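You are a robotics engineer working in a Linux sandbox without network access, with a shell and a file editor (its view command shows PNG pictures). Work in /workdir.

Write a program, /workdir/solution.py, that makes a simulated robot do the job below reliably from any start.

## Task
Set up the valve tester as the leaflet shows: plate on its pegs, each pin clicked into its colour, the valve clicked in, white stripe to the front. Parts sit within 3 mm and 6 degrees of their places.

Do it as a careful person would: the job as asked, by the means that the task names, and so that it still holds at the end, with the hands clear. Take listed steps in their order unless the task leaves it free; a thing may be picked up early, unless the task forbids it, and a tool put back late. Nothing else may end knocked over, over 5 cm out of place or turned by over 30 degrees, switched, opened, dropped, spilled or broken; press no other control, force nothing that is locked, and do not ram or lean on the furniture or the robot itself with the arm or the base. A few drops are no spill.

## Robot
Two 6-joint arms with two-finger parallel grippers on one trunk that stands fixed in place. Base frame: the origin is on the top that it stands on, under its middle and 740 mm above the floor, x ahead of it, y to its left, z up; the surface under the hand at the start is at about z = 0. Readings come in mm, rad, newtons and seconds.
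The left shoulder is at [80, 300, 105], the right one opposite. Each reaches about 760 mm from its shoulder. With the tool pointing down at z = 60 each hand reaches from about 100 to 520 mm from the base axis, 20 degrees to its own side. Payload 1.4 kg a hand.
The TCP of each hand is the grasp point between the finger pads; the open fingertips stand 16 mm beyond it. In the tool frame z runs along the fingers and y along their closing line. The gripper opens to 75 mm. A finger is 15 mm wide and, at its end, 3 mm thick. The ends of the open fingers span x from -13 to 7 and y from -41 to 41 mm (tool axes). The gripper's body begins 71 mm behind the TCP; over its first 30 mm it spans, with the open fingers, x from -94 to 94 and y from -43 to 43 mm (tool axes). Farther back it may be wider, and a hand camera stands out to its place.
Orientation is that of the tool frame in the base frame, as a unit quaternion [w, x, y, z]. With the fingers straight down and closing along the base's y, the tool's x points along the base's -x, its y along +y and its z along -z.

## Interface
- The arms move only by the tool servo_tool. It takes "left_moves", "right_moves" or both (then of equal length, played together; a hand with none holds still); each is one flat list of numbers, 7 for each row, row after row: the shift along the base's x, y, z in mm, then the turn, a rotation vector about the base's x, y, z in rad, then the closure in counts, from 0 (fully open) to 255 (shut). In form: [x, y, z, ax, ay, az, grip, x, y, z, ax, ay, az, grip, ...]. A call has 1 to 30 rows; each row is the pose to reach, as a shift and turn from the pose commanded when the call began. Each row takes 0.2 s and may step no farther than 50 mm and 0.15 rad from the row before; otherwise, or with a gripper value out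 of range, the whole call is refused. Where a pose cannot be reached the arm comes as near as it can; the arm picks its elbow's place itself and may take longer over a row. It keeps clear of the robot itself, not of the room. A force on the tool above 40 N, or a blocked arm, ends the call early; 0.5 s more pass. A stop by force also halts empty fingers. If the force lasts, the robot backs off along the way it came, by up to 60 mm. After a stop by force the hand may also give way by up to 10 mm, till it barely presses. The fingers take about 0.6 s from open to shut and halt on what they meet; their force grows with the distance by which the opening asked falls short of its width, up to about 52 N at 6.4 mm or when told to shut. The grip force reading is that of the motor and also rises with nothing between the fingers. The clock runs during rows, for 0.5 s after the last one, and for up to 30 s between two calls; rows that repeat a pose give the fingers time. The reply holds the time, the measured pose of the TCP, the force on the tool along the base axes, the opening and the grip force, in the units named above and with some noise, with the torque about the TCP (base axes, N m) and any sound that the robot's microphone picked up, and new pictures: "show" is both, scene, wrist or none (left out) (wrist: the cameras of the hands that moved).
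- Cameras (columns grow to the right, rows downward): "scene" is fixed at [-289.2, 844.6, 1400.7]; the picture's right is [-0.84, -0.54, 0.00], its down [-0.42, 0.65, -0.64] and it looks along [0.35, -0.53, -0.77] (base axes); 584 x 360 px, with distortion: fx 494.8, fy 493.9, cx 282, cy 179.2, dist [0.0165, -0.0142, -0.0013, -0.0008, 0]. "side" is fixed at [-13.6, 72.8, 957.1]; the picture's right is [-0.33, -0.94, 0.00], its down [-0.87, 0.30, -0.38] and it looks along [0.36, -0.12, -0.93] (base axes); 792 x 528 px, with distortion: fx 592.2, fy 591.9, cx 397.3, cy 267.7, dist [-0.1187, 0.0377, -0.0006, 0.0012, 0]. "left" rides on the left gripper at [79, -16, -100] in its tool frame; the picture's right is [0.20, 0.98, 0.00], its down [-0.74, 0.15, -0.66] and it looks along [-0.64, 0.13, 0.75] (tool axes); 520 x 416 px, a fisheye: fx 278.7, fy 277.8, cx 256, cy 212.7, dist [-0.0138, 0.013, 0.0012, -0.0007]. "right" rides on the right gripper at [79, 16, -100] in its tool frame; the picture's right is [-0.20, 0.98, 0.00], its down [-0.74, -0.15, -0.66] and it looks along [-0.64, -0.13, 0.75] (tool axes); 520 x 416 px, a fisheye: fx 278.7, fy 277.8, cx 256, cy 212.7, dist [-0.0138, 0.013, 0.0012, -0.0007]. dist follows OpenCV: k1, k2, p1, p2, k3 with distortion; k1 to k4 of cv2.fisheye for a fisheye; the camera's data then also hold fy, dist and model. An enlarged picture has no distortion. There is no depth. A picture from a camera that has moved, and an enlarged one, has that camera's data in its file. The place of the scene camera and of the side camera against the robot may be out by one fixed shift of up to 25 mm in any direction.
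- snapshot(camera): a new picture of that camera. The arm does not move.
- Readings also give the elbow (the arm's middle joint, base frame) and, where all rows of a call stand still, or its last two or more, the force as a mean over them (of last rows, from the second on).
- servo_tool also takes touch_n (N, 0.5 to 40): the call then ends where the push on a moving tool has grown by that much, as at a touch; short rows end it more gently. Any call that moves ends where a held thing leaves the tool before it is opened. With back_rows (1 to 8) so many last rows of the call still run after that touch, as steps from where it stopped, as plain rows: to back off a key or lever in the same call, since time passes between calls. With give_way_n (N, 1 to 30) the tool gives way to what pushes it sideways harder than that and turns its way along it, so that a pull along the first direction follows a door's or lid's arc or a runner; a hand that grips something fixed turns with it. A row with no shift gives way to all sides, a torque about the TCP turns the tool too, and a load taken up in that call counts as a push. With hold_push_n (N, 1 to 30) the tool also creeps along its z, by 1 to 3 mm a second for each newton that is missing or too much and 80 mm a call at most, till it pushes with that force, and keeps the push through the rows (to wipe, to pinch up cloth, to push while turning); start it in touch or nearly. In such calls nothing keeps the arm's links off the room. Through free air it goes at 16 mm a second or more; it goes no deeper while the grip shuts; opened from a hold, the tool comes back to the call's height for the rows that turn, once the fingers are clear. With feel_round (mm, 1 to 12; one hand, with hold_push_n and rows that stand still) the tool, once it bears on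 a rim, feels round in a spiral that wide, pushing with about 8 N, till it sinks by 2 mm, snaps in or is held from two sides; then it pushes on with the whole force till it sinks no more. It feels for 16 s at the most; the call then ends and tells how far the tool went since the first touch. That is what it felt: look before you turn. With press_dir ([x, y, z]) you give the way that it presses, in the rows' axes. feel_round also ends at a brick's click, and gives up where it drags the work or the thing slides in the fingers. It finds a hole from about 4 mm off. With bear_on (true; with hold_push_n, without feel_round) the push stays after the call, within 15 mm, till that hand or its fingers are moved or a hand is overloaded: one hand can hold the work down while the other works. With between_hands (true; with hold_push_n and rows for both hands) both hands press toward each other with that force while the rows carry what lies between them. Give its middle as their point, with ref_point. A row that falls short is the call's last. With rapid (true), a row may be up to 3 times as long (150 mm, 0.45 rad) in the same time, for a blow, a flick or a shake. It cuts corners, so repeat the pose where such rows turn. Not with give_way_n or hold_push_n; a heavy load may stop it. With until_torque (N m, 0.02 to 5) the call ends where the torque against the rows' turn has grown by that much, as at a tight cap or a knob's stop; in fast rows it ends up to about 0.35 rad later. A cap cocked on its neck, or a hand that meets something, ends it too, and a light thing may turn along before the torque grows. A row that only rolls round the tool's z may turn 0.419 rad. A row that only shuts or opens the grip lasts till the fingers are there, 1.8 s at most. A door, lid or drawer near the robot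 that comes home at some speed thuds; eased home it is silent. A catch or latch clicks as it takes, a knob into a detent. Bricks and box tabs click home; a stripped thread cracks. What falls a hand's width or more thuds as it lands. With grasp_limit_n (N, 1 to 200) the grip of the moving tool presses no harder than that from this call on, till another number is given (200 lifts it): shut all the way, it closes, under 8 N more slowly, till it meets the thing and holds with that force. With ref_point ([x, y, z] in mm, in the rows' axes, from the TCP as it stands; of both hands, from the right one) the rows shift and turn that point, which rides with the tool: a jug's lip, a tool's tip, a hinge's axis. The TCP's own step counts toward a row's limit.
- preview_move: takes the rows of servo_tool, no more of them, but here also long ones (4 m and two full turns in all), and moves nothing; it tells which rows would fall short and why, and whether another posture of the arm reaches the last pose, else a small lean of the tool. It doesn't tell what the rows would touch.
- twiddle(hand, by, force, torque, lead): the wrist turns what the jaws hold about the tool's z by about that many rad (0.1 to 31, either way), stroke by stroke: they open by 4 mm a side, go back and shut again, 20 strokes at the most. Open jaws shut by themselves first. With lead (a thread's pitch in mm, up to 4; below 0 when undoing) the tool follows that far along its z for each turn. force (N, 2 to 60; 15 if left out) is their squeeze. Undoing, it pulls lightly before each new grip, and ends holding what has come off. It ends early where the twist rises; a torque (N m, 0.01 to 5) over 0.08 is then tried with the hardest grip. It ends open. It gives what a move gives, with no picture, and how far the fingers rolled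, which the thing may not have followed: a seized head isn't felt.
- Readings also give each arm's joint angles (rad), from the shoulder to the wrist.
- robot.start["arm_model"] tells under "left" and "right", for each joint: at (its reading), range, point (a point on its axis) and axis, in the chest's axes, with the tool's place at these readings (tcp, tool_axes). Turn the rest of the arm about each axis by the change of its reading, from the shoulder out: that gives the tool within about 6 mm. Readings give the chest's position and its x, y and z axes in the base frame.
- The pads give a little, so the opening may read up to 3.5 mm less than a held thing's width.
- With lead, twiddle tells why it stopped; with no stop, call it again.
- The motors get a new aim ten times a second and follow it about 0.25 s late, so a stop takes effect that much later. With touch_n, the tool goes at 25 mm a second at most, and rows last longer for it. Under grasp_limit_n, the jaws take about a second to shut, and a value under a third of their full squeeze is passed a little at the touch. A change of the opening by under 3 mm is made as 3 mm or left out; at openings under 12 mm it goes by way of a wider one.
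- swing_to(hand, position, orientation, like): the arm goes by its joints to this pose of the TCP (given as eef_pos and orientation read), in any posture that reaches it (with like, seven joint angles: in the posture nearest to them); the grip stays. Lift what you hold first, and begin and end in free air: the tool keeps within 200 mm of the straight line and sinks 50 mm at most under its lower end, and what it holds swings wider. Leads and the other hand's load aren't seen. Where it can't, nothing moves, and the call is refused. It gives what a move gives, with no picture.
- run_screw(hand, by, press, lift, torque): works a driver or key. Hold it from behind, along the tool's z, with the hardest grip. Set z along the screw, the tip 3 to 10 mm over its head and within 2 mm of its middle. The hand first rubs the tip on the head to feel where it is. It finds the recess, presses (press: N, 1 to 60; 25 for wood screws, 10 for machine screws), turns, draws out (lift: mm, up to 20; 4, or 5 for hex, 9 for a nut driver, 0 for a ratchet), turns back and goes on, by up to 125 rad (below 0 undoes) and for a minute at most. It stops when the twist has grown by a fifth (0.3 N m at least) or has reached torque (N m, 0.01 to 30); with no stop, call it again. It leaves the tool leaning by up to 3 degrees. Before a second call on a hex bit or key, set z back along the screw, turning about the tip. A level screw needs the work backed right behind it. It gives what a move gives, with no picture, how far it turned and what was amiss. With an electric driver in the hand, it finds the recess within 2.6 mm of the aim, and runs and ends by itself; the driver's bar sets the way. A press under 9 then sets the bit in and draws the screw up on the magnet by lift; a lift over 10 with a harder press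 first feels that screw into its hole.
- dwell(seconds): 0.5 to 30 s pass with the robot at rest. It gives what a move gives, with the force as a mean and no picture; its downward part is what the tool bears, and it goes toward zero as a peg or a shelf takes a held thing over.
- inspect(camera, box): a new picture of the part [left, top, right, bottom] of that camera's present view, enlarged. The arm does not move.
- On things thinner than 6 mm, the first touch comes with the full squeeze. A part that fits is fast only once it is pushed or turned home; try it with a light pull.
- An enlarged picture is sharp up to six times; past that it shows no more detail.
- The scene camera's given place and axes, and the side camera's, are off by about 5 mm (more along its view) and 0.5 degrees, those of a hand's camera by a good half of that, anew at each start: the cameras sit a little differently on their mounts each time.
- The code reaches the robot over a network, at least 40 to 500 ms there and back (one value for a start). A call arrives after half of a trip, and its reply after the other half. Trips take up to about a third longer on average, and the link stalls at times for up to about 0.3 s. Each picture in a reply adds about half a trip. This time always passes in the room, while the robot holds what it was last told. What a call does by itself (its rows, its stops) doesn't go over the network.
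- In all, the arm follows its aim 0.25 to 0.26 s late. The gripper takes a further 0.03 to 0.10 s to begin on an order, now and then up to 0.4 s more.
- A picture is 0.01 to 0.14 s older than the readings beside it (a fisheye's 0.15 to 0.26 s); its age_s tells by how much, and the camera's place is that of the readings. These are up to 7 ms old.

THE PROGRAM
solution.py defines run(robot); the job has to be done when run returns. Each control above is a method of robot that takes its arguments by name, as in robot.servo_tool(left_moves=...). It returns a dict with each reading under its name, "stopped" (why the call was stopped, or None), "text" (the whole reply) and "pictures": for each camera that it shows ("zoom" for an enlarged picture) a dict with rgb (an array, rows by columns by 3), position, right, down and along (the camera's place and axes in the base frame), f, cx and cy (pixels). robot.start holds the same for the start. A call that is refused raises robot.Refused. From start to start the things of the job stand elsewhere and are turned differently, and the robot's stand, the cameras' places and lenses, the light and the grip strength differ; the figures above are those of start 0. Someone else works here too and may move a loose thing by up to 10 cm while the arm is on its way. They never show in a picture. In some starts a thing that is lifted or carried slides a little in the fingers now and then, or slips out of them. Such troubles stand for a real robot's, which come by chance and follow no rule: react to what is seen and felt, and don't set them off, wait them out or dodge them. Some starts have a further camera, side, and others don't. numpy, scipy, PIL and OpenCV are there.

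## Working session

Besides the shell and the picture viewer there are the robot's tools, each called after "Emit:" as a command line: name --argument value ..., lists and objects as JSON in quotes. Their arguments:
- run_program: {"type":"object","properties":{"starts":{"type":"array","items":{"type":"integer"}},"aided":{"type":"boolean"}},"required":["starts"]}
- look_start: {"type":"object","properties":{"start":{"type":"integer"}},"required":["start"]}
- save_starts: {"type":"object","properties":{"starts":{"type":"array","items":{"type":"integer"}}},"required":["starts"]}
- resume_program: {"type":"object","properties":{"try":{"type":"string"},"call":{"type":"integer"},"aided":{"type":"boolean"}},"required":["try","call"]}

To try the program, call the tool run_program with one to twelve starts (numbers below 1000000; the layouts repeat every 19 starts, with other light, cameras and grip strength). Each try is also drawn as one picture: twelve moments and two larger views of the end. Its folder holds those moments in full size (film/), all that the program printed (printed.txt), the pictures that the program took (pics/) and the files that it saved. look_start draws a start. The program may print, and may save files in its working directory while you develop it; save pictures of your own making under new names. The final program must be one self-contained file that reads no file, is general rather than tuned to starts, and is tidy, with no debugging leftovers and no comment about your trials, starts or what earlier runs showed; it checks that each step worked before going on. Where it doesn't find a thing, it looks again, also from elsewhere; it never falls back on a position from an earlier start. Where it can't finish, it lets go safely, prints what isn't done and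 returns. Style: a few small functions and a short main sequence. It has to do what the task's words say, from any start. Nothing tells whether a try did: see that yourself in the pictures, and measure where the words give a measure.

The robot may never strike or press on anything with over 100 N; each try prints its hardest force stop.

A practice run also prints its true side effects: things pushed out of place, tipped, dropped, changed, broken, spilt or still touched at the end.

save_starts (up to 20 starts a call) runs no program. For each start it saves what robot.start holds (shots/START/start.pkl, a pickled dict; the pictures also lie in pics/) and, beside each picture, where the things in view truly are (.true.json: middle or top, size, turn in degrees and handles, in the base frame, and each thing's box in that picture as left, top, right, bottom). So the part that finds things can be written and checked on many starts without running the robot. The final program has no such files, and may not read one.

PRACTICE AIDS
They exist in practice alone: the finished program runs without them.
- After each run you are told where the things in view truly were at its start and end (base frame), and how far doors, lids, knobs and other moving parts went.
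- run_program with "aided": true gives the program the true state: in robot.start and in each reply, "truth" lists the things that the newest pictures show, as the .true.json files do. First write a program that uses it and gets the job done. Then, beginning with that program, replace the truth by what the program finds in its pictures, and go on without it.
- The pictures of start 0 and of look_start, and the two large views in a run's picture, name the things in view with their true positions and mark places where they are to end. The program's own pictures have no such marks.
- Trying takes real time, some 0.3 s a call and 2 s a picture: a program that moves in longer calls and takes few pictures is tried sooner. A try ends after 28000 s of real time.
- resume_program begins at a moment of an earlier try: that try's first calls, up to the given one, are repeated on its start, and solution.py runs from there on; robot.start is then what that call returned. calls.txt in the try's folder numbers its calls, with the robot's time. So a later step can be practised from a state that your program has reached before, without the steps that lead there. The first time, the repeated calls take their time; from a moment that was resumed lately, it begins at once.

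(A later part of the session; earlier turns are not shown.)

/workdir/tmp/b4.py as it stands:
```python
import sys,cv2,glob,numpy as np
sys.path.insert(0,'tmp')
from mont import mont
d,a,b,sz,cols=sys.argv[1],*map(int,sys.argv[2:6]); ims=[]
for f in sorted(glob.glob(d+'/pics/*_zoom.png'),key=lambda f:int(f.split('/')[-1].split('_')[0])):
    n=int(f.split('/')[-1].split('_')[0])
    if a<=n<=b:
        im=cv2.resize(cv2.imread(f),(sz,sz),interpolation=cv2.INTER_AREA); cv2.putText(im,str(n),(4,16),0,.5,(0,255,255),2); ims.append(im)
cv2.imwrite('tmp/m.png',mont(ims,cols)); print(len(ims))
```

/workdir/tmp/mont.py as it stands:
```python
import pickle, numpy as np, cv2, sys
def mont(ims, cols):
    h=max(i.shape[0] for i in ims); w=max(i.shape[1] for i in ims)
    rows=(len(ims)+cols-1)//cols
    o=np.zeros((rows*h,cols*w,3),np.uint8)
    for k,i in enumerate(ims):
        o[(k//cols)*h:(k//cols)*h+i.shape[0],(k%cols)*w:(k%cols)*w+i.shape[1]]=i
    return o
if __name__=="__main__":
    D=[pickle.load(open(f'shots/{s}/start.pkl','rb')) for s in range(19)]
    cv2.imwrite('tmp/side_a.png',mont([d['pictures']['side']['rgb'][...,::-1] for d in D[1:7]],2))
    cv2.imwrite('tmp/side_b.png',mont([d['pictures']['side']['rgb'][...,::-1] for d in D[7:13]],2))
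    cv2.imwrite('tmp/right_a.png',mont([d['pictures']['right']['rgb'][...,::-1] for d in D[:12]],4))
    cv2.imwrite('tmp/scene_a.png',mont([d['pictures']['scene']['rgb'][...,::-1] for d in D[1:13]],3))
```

Emit:
run_program --starts '[318,319,320,321,322,323,324,325,326,327,328,329]'

```text
start 318: the program ran to its end; ended at 1246 s after 673 calls; force stops 0; side effects: none; picture: runs/044_start318/film.png
truly, at the start (base frame, mm): punched test plate middle [294.0, 288.0, 21.0], turned -168.0 degrees; red pin middle [242.0, -205.0, 34.0], turned -90.0 degrees; blue pin middle [292.0, -230.0, 34.0], turned -90.0 degrees; black pin middle [259.0, -258.0, 17.0], turned 6.0 degrees; green pin middle [264.0, -140.0, 17.0], turned 21.0 degrees; yellow pin middle [292.0, -180.0, 34.0], turned -90.0 degrees; red based valve middle [372.0, -200.0, 67.0], turned -65.0 degrees; card valve tester middle [312.0, 25.0, 58.0], turned -90.0 degrees; blue job board middle [307.0, 25.0, 16.0], turned -90.0 degrees; valve tester leaflet middle [563.0, 0.0, 133.0], turned -89.0 degrees
truly, at the end (base frame, mm): punched test plate middle [274.0, 26.0, 105.0], turned -90.0 degrees; red pin middle [300.0, 90.0, 101.0], turned -91.0 degrees; blue pin middle [248.0, 64.0, 101.0], turned -92.0 degrees; black pin middle [248.0, 12.0, 101.0], turned -166.0 degrees; green pin middle [300.0, -14.0, 101.0], turned 170.0 degrees; yellow pin middle [248.0, -40.0, 101.0], turned -61.0 degrees; red based valve middle [362.0, -53.0, 135.0], turned -89.0 degrees; card valve tester middle [312.0, 25.0, 58.0], turned -90.0 degrees; blue job board middle [307.0, 25.0, 16.0], turned -90.0 degrees; valve tester leaflet middle [563.0, 0.0, 133.0], turned -89.0 degrees

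start 319: the program ran to its end; ended at 864 s after 582 calls; force stops 1, the hardest at 40 N; side effects: none; picture: runs/044_start319/film.png
truly, at the start (base frame, mm): punched test plate middle [364.0, 248.0, 21.0], turned 104.0 degrees; red pin middle [292.0, -255.0, 34.0], turned -90.0 degrees; blue pin middle [342.0, -280.0, 34.0], turned -90.0 degrees; black pin middle [292.0, -305.0, 34.0], turned -90.0 degrees; green pin middle [292.0, -205.0, 34.0], turned -90.0 degrees; yellow pin middle [341.0, -215.0, 17.0], turned 146.0 degrees; red based valve middle [422.0, -250.0, 67.0], turned -65.0 degrees; card valve tester middle [362.0, -25.0, 58.0], turned -90.0 degrees; blue job board middle [357.0, -25.0, 16.0], turned -90.0 degrees; valve tester leaflet middle [619.0, -9.0, 133.0], turned -92.0 degrees
truly, at the end (base frame, mm): punched test plate middle [324.0, -25.0, 105.0], turned -90.0 degrees; red pin middle [350.0, 40.0, 101.0], turned -92.0 degrees; blue pin middle [298.0, 14.0, 101.0], turned -47.0 degrees; black pin middle [298.0, -38.0, 101.0], turned -91.0 degrees; green pin middle [350.0, -64.0, 101.0], turned -92.0 degrees; yellow pin middle [298.0, -90.0, 101.0], turned 169.0 degrees; red based valve middle [412.0, -103.0, 135.0], turned -89.0 degrees; card valve tester middle [362.0, -25.0, 58.0], turned -90.0 degrees; blue job board middle [357.0, -25.0, 16.0], turned -90.0 degrees; valve tester leaflet middle [619.0, -9.0, 133.0], turned -92.0 degrees
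Setback: the right arm stopped: stopped in row 2 (right hand): the force on the tool passed its limit at 40 N (the readings are from after the stop); the commanded pose is now the measured one.

start 320: the program ran to its end; ended at 1591 s after 958 calls; force stops 0; side effects: none; picture: runs/044_start320/film.png
truly, at the start (base frame, mm): punched test plate middle [357.0, 237.0, 21.0], turned -86.0 degrees; red pin middle [292.0, -255.0, 34.0], turned -90.0 degrees; blue pin middle [342.0, -280.0, 34.0], turned -90.0 degrees; black pin middle [310.0, -288.0, 17.0], turned 37.0 degrees; green pin middle [292.0, -205.0, 34.0], turned -90.0 degrees; yellow pin middle [354.0, -240.0, 17.0], turned 124.0 degrees; red based valve middle [422.0, -250.0, 67.0], turned -65.0 degrees; card valve tester middle [362.0, -25.0, 58.0], turned -90.0 degrees; blue job board middle [357.0, -25.0, 16.0], turned -90.0 degrees; valve tester leaflet middle [625.0, -35.0, 133.0], turned -90.0 degrees
truly, at the end (base frame, mm): punched test plate middle [324.0, -25.0, 105.0], turned -90.0 degrees; red pin middle [350.0, 40.0, 101.0], turned -89.0 degrees; blue pin middle [298.0, 14.0, 101.0], turned -76.0 degrees; black pin middle [298.0, -38.0, 101.0], turned 78.0 degrees; green pin middle [350.0, -64.0, 101.0], turned -91.0 degrees; yellow pin middle [298.0, -90.0, 101.0], turned 168.0 degrees; red based valve middle [412.0, -103.0, 135.0], turned -90.0 degrees; card valve tester middle [362.0, -25.0, 58.0], turned -90.0 degrees; blue job board middle [357.0, -25.0, 16.0], turned -90.0 degrees; valve tester leaflet middle [625.0, -35.0, 133.0], turned -90.0 degrees
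Setback: the right arm stopped: stopped in row 8 (right hand): the held thing left the tool; the commanded pose is now the measured one.
Setback: the right arm stopped: stopped in row 8 (right hand): the held thing left the tool; the commanded pose is now the measured one.

start 321: the program ran to its end; ended at 978 s after 650 calls; force stops 0; side effects: none; picture: runs/044_start321/film.png
truly, at the start (base frame, mm): punched test plate middle [357.0, 337.0, 21.0], turned -86.0 degrees; red pin middle [292.0, -155.0, 34.0], turned -90.0 degrees; blue pin middle [324.0, -168.0, 17.0], turned 20.0 degrees; black pin middle [292.0, -205.0, 34.0], turned -90.0 degrees; green pin middle [276.0, -120.0, 17.0], turned 10.0 degrees; yellow pin middle [342.0, -130.0, 34.0], turned -90.0 degrees; red based valve middle [422.0, -150.0, 67.0], turned -65.0 degrees; card valve tester middle [362.0, 75.0, 58.0], turned -90.0 degrees; blue job board middle [357.0, 75.0, 16.0], turned -90.0 degrees; valve tester leaflet middle [623.0, 90.0, 133.0], turned -91.0 degrees
truly, at the end (base frame, mm): punched test plate middle [324.0, 75.0, 105.0], turned -90.0 degrees; red pin middle [350.0, 140.0, 101.0], turned -46.0 degrees; blue pin middle [298.0, 114.0, 101.0], turned -171.0 degrees; black pin middle [298.0, 62.0, 101.0], turned -60.0 degrees; green pin middle [350.0, 36.0, 101.0], turned 126.0 degrees; yellow pin middle [298.0, 10.0, 101.0], turned -76.0 degrees; red based valve middle [412.0, -3.0, 135.0], turned -90.0 degrees; card valve tester middle [362.0, 75.0, 58.0], turned -90.0 degrees; blue job board middle [357.0, 75.0, 16.0], turned -90.0 degrees; valve tester leaflet middle [623.0, 90.0, 133.0], turned -91.0 degrees
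Setback: the left camera has nowhere to look from.
Setback: the left camera has nowhere to look from.

start 322: the program ran to its end; ended at 763 s after 565 calls; force stops 0; side effects: none; picture: runs/044_start322/film.png
truly, at the start (base frame, mm): punched test plate middle [307.0, 237.0, 21.0], turned -86.0 degrees; red pin middle [242.0, -255.0, 34.0], turned -90.0 degrees; blue pin middle [292.0, -280.0, 34.0], turned -90.0 degrees; black pin middle [242.0, -305.0, 34.0], turned -90.0 degrees; green pin middle [242.0, -205.0, 34.0], turned -90.0 degrees; yellow pin middle [282.0, -216.0, 17.0], turned 168.0 degrees; red based valve middle [372.0, -250.0, 67.0], turned -65.0 degrees; card valve tester middle [312.0, -25.0, 58.0], turned -90.0 degrees; blue job board middle [307.0, -25.0, 16.0], turned -90.0 degrees; valve tester leaflet middle [564.0, -22.0, 133.0], turned -91.0 degrees
truly, at the end (base frame, mm): punched test plate middle [274.0, -25.0, 105.0], turned -90.0 degrees; red pin middle [300.0, 40.0, 101.0], turned -93.0 degrees; blue pin middle [248.0, 14.0, 101.0], turned -91.0 degrees; black pin middle [248.0, -38.0, 101.0], turned -121.0 degrees; green pin middle [300.0, -64.0, 101.0], turned -91.0 degrees; yellow pin middle [248.0, -90.0, 101.0], turned -176.0 degrees; red based valve middle [362.0, -103.0, 135.0], turned -90.0 degrees; card valve tester middle [312.0, -25.0, 58.0], turned -90.0 degrees; blue job board middle [307.0, -25.0, 16.0], turned -90.0 degrees; valve tester leaflet middle [564.0, -22.0, 133.0], turned -91.0 degrees

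start 323: the program ran to its end; ended at 980 s after 749 calls; force stops 0; side effects: none; picture: runs/044_start323/film.png
truly, at the start (base frame, mm): punched test plate middle [353.0, 255.0, 21.0], turned -70.0 degrees; red pin middle [283.0, -239.0, 17.0], turned 102.0 degrees; blue pin middle [342.0, -280.0, 34.0], turned -90.0 degrees; black pin middle [292.0, -305.0, 34.0], turned -90.0 degrees; green pin middle [278.0, -204.0, 17.0], turned 35.0 degrees; yellow pin middle [342.0, -230.0, 34.0], turned -90.0 degrees; red based valve middle [422.0, -250.0, 67.0], turned -65.0 degrees; card valve tester middle [362.0, -25.0, 58.0], turned -90.0 degrees; blue job board middle [357.0, -25.0, 16.0], turned -90.0 degrees; valve tester leaflet middle [619.0, 1.0, 133.0], turned -92.0 degrees
truly, at the end (base frame, mm): punched test plate middle [324.0, -25.0, 105.0], turned -90.0 degrees; red pin middle [350.0, 40.0, 101.0], turned -132.0 degrees; blue pin middle [298.0, 14.0, 101.0], turned -75.0 degrees; black pin middle [298.0, -38.0, 101.0], turned -134.0 degrees; green pin middle [350.0, -64.0, 101.0], turned 44.0 degrees; yellow pin middle [298.0, -90.0, 101.0], turned -89.0 degrees; red based valve middle [412.0, -103.0, 135.0], turned -89.0 degrees; card valve tester middle [362.0, -25.0, 58.0], turned -90.0 degrees; blue job board middle [357.0, -25.0, 16.0], turned -90.0 degrees
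Setback: the green pin is not where it was.

start 324: the program ran to its end; ended at 1073 s after 804 calls; force stops 0; side effects: none; picture: runs/044_start324/film.png
truly, at the start (base frame, mm): punched test plate middle [346.0, 301.0, 21.0], turned 148.0 degrees; red pin middle [292.0, -205.0, 34.0], turned -90.0 degrees; blue pin middle [325.0, -223.0, 17.0], turned 4.0 degrees; black pin middle [292.0, -255.0, 34.0], turned -90.0 degrees; green pin middle [283.0, -134.0, 17.0], turned -2.0 degrees; yellow pin middle [321.0, -179.0, 17.0], turned -95.0 degrees; red based valve middle [422.0, -200.0, 67.0], turned -65.0 degrees; card valve tester middle [362.0, 25.0, 58.0], turned -90.0 degrees; blue job board middle [357.0, 25.0, 16.0], turned -90.0 degrees; valve tester leaflet middle [627.0, 41.0, 133.0], turned -90.0 degrees
truly, at the end (base frame, mm): punched test plate middle [325.0, 25.0, 105.0], turned -90.0 degrees; red pin middle [350.0, 90.0, 101.0], turned -31.0 degrees; blue pin middle [298.0, 64.0, 101.0], turned 176.0 degrees; black pin middle [298.0, 12.0, 101.0], turned -91.0 degrees; green pin middle [350.0, -14.0, 101.0], turned 145.0 degrees; yellow pin middle [298.0, -40.0, 101.0], turned -170.0 degrees; red based valve middle [412.0, -53.0, 135.0], turned -90.0 degrees; card valve tester middle [362.0, 25.0, 58.0], turned -90.0 degrees; blue job board middle [357.0, 25.0, 16.0], turned -90.0 degrees; valve tester leaflet middle [627.0, 41.0, 133.0], turned -90.0 degrees

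start 325: the program ran to its end; ended at 1143 s after 700 calls; force stops 0; side effects: none; picture: runs/044_start325/film.png
truly, at the start (base frame, mm): punched test plate middle [357.0, 187.0, 21.0], turned -86.0 degrees; red pin middle [292.0, -305.0, 34.0], turned -90.0 degrees; blue pin middle [353.0, -341.0, 17.0], turned 115.0 degrees; black pin middle [277.0, -334.0, 17.0], turned -56.0 degrees; green pin middle [282.0, -277.0, 17.0], turned 27.0 degrees; yellow pin middle [342.0, -280.0, 34.0], turned -90.0 degrees; red based valve middle [423.0, -299.0, 67.0], turned -62.0 degrees; card valve tester middle [362.0, -75.0, 58.0], turned -90.0 degrees; blue job board middle [357.0, -75.0, 16.0], turned -90.0 degrees; valve tester leaflet middle [622.0, -90.0, 133.0], turned -91.0 degrees
truly, at the end (base frame, mm): punched test plate middle [324.0, -74.0, 105.0], turned -90.0 degrees; red pin middle [350.0, -10.0, 101.0], turned -89.0 degrees; blue pin middle [298.0, -36.0, 101.0], turned -169.0 degrees; black pin middle [298.0, -88.0, 101.0], turned 170.0 degrees; green pin middle [350.0, -114.0, 101.0], turned 169.0 degrees; yellow pin middle [298.0, -140.0, 101.0], turned -89.0 degrees; red based valve middle [412.0, -153.0, 135.0], turned -90.0 degrees; card valve tester middle [362.0, -75.0, 58.0], turned -90.0 degrees; blue job board middle [357.0, -75.0, 16.0], turned -90.0 degrees; valve tester leaflet middle [622.0, -90.0, 133.0], turned -91.0 degrees

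start 326: the program ran to its end; ended at 781 s after 538 calls; force stops 0; side effects: none; picture: runs/044_start326/film.png
truly, at the start (base frame, mm): punched test plate middle [357.0, 287.0, 21.0], turned -86.0 degrees; red pin middle [292.0, -205.0, 34.0], turned -90.0 degrees; blue pin middle [342.0, -230.0, 34.0], turned -90.0 degrees; black pin middle [295.0, -275.0, 17.0], turned 40.0 degrees; green pin middle [292.0, -155.0, 34.0], turned -90.0 degrees; yellow pin middle [342.0, -180.0, 34.0], turned -90.0 degrees; red based valve middle [422.0, -200.0, 67.0], turned -65.0 degrees; card valve tester middle [362.0, 25.0, 58.0], turned -90.0 degrees; blue job board middle [357.0, 25.0, 16.0], turned -90.0 degrees; valve tester leaflet middle [618.0, -2.0, 133.0], turned -91.0 degrees
truly, at the end (base frame, mm): punched test plate middle [324.0, 25.0, 105.0], turned -90.0 degrees; red pin middle [350.0, 90.0, 101.0], turned -76.0 degrees; blue pin middle [298.0, 64.0, 101.0], turned -60.0 degrees; black pin middle [298.0, 12.0, 101.0], turned -144.0 degrees; green pin middle [350.0, -14.0, 101.0], turned -90.0 degrees; yellow pin middle [298.0, -40.0, 101.0], turned -91.0 degrees; red based valve middle [412.0, -53.0, 135.0], turned -91.0 degrees; card valve tester middle [362.0, 25.0, 58.0], turned -90.0 degrees; blue job board middle [357.0, 25.0, 16.0], turned -90.0 degrees

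start 327: the program ran to its end; ended at 805 s after 543 calls; force stops 0; side effects: none; picture: runs/044_start327/film.png
truly, at the start (base frame, mm): punched test plate middle [349.0, 298.0, 21.0], turned 18.0 degrees; red pin middle [292.0, -205.0, 34.0], turned -90.0 degrees; blue pin middle [342.0, -230.0, 34.0], turned -90.0 degrees; black pin middle [292.0, -255.0, 34.0], turned -90.0 degrees; green pin middle [274.0, -175.0, 17.0], turned 38.0 degrees; yellow pin middle [342.0, -180.0, 34.0], turned -90.0 degrees; red based valve middle [422.0, -200.0, 67.0], turned -65.0 degrees; card valve tester middle [362.0, 25.0, 58.0], turned -90.0 degrees; blue job board middle [357.0, 25.0, 16.0], turned -90.0 degrees; valve tester leaflet middle [612.0, 24.0, 133.0], turned -90.0 degrees
truly, at the end (base frame, mm): punched test plate middle [324.0, 25.0, 105.0], turned -90.0 degrees; red pin middle [350.0, 90.0, 101.0], turned -73.0 degrees; blue pin middle [298.0, 64.0, 101.0], turned -58.0 degrees; black pin middle [298.0, 12.0, 101.0], turned -88.0 degrees; green pin middle [350.0, -14.0, 101.0], turned -149.0 degrees; yellow pin middle [298.0, -40.0, 101.0], turned -88.0 degrees; red based valve middle [412.0, -53.0, 135.0], turned -90.0 degrees; card valve tester middle [362.0, 25.0, 58.0], turned -90.0 degrees; blue job board middle [357.0, 25.0, 16.0], turned -90.0 degrees; valve tester leaflet middle [612.0, 24.0, 133.0], turned -90.0 degrees

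start 328: the program ran to its end; ended at 827 s after 512 calls; force stops 0; side effects: none; picture: runs/044_start328/film.png
truly, at the start (base frame, mm): punched test plate middle [305.0, 271.0, 21.0], turned -162.0 degrees; red pin middle [242.0, -205.0, 34.0], turned -90.0 degrees; blue pin middle [292.0, -230.0, 34.0], turned -90.0 degrees; black pin middle [242.0, -255.0, 34.0], turned -90.0 degrees; green pin middle [242.0, -155.0, 34.0], turned -90.0 degrees; yellow pin middle [292.0, -180.0, 34.0], turned -90.0 degrees; red based valve middle [372.0, -200.0, 67.0], turned -65.0 degrees; card valve tester middle [312.0, 25.0, 58.0], turned -90.0 degrees; blue job board middle [307.0, 25.0, 16.0], turned -90.0 degrees; valve tester leaflet middle [564.0, 32.0, 133.0], turned -88.0 degrees
truly, at the end (base frame, mm): punched test plate middle [274.0, 25.0, 105.0], turned -90.0 degrees; red pin middle [300.0, 90.0, 101.0], turned -30.0 degrees; blue pin middle [248.0, 64.0, 101.0], turned -61.0 degrees; black pin middle [248.0, 12.0, 101.0], turned -89.0 degrees; green pin middle [300.0, -14.0, 101.0], turned -75.0 degrees; yellow pin middle [248.0, -40.0, 101.0], turned -75.0 degrees; red based valve middle [362.0, -53.0, 135.0], turned -90.0 degrees; card valve tester middle [312.0, 25.0, 58.0], turned -90.0 degrees; blue job board middle [307.0, 25.0, 16.0], turned -90.0 degrees; valve tester leaflet middle [564.0, 32.0, 133.0], turned -88.0 degrees
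Setback: the left arm stopped: stopped in row 7 (left hand): the held thing left the tool; the commanded pose is now the measured one.

start 329: the program ran to its end; ended at 797 s after 514 calls; force stops 0; side effects: none; picture: runs/044_start329/film.png
truly, at the start (base frame, mm): punched test plate middle [357.0, 287.0, 21.0], turned -86.0 degrees; red pin middle [292.0, -205.0, 34.0], turned -90.0 degrees; blue pin middle [339.0, -251.0, 17.0], turned 6.0 degrees; black pin middle [292.0, -255.0, 34.0], turned -90.0 degrees; green pin middle [292.0, -155.0, 34.0], turned -90.0 degrees; yellow pin middle [342.0, -180.0, 34.0], turned -90.0 degrees; red based valve middle [422.0, -200.0, 67.0], turned -65.0 degrees; card valve tester middle [362.0, 25.0, 58.0], turned -90.0 degrees; blue job board middle [357.0, 25.0, 16.0], turned -90.0 degrees; valve tester leaflet middle [623.0, 28.0, 133.0], turned -91.0 degrees
truly, at the end (base frame, mm): punched test plate middle [324.0, 25.0, 105.0], turned -90.0 degrees; red pin middle [350.0, 90.0, 101.0], turned -74.0 degrees; blue pin middle [298.0, 64.0, 101.0], turned -123.0 degrees; black pin middle [298.0, 12.0, 101.0], turned -74.0 degrees; green pin middle [350.0, -14.0, 101.0], turned -74.0 degrees; yellow pin middle [298.0, -40.0, 101.0], turned -75.0 degrees; red based valve middle [412.0, -53.0, 135.0], turned -90.0 degrees; card valve tester middle [362.0, 25.0, 58.0], turned -90.0 degrees; blue job board middle [357.0, 25.0, 16.0], turned -90.0 degrees; valve tester leaflet middle [623.0, 28.0, 133.0], turned -91.0 degrees
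```

```bash
cd /workdir && cmp solution.py runs/044_start329/solution.py && echo same; python3 tmp/b4.py runs/044_start320 44 1100 96 17; cp tmp/m.png tmp/m1.png; python3 tmp/b4.py runs/044_start319 44 290 128 12; cp tmp/m.png tmp/m2.png; python3 tmp/b4.py runs/044_start328 44 90 200 7
```

```text
same
230
48
8
```

View /workdir/tmp/m1.png

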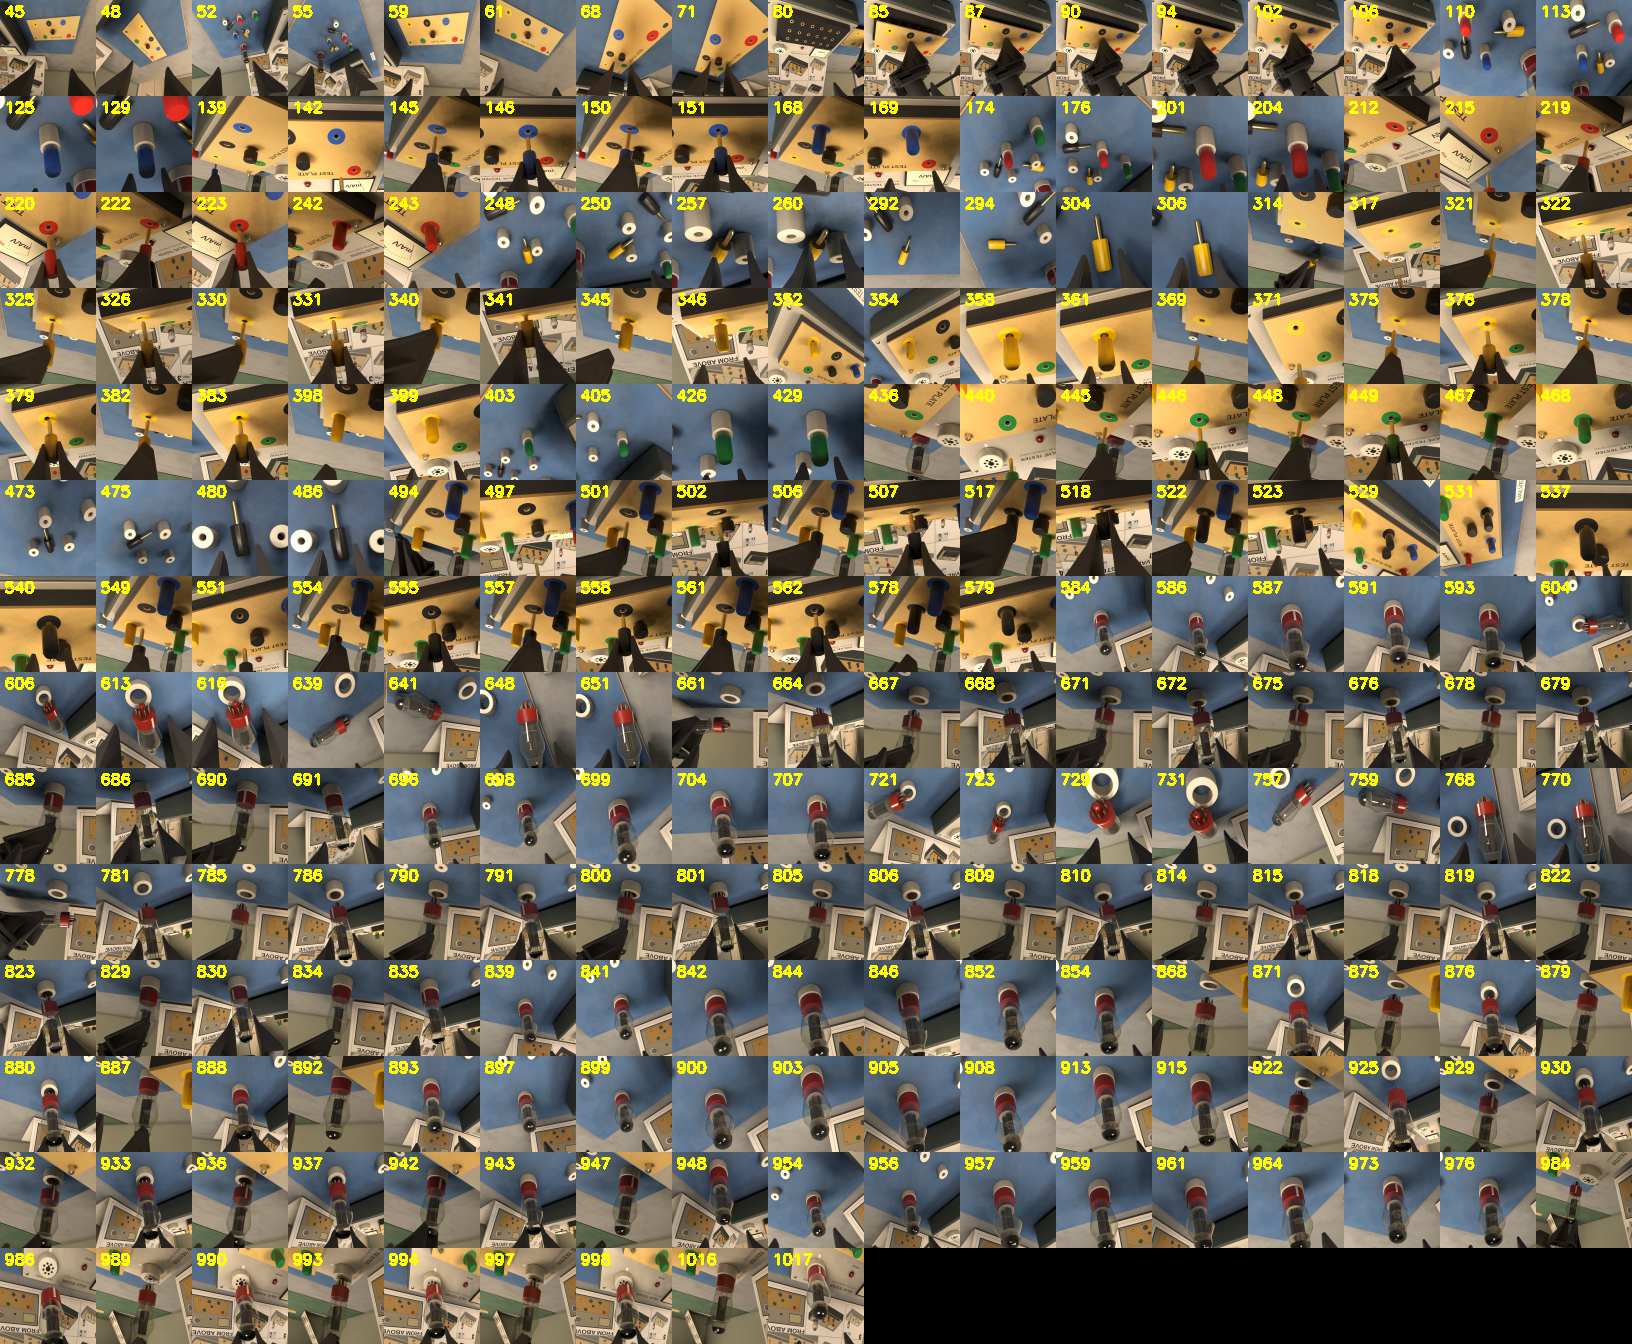

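View /workdir/tmp/m2.png

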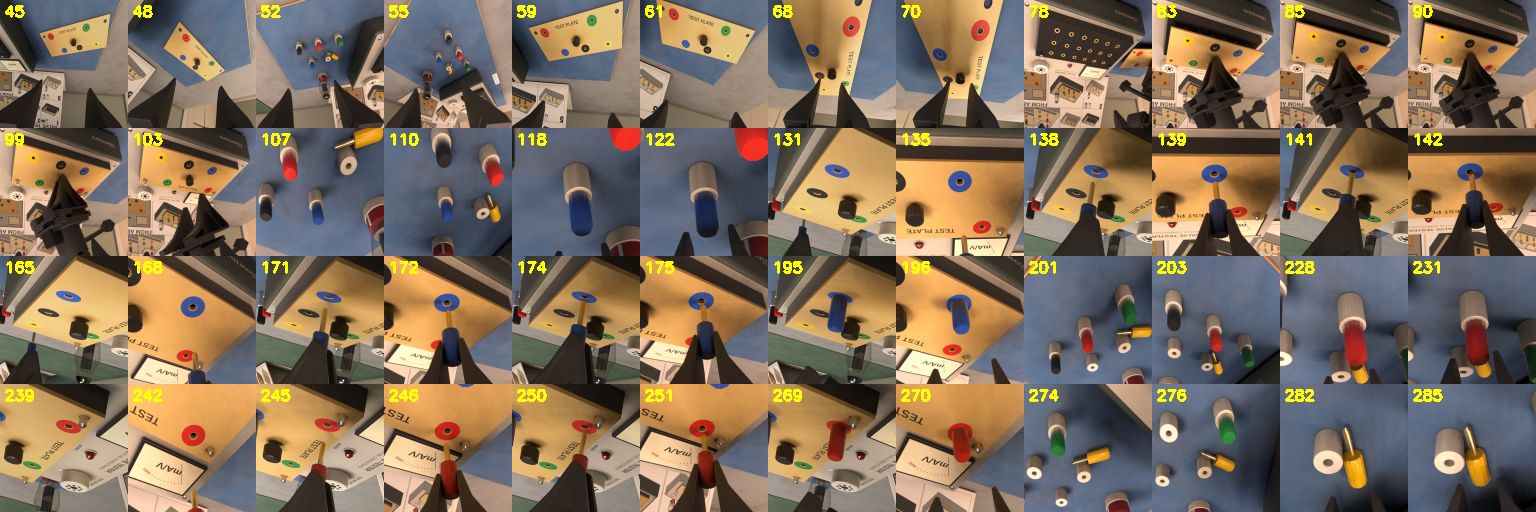

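View /workdir/tmp/m.png

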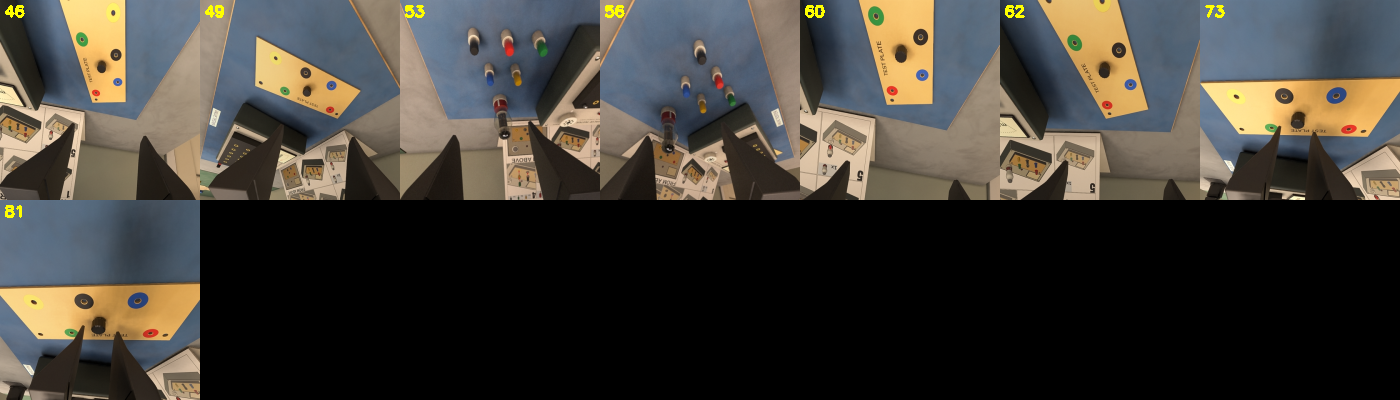

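```bash
cd /workdir && python3 tmp/b4.py runs/044_start328 80 150 160 8; cmp solution.py tmp/final_044.py && echo same
```

```text
13
same
```

View /workdir/tmp/m.png

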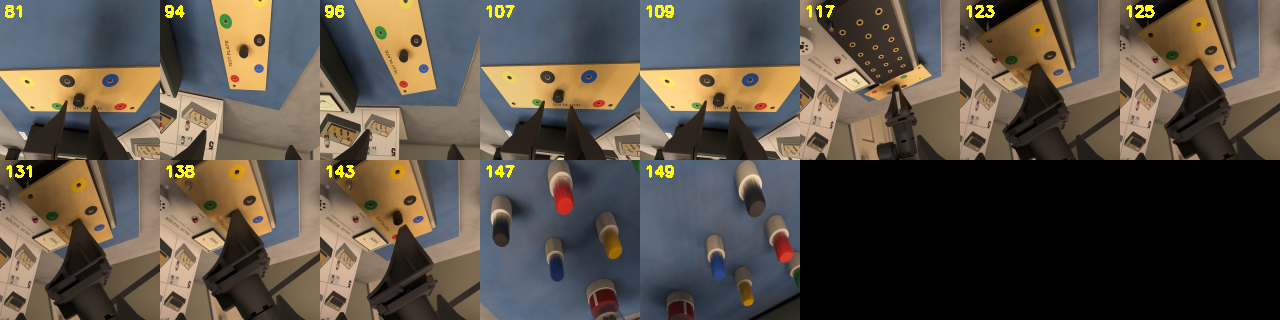

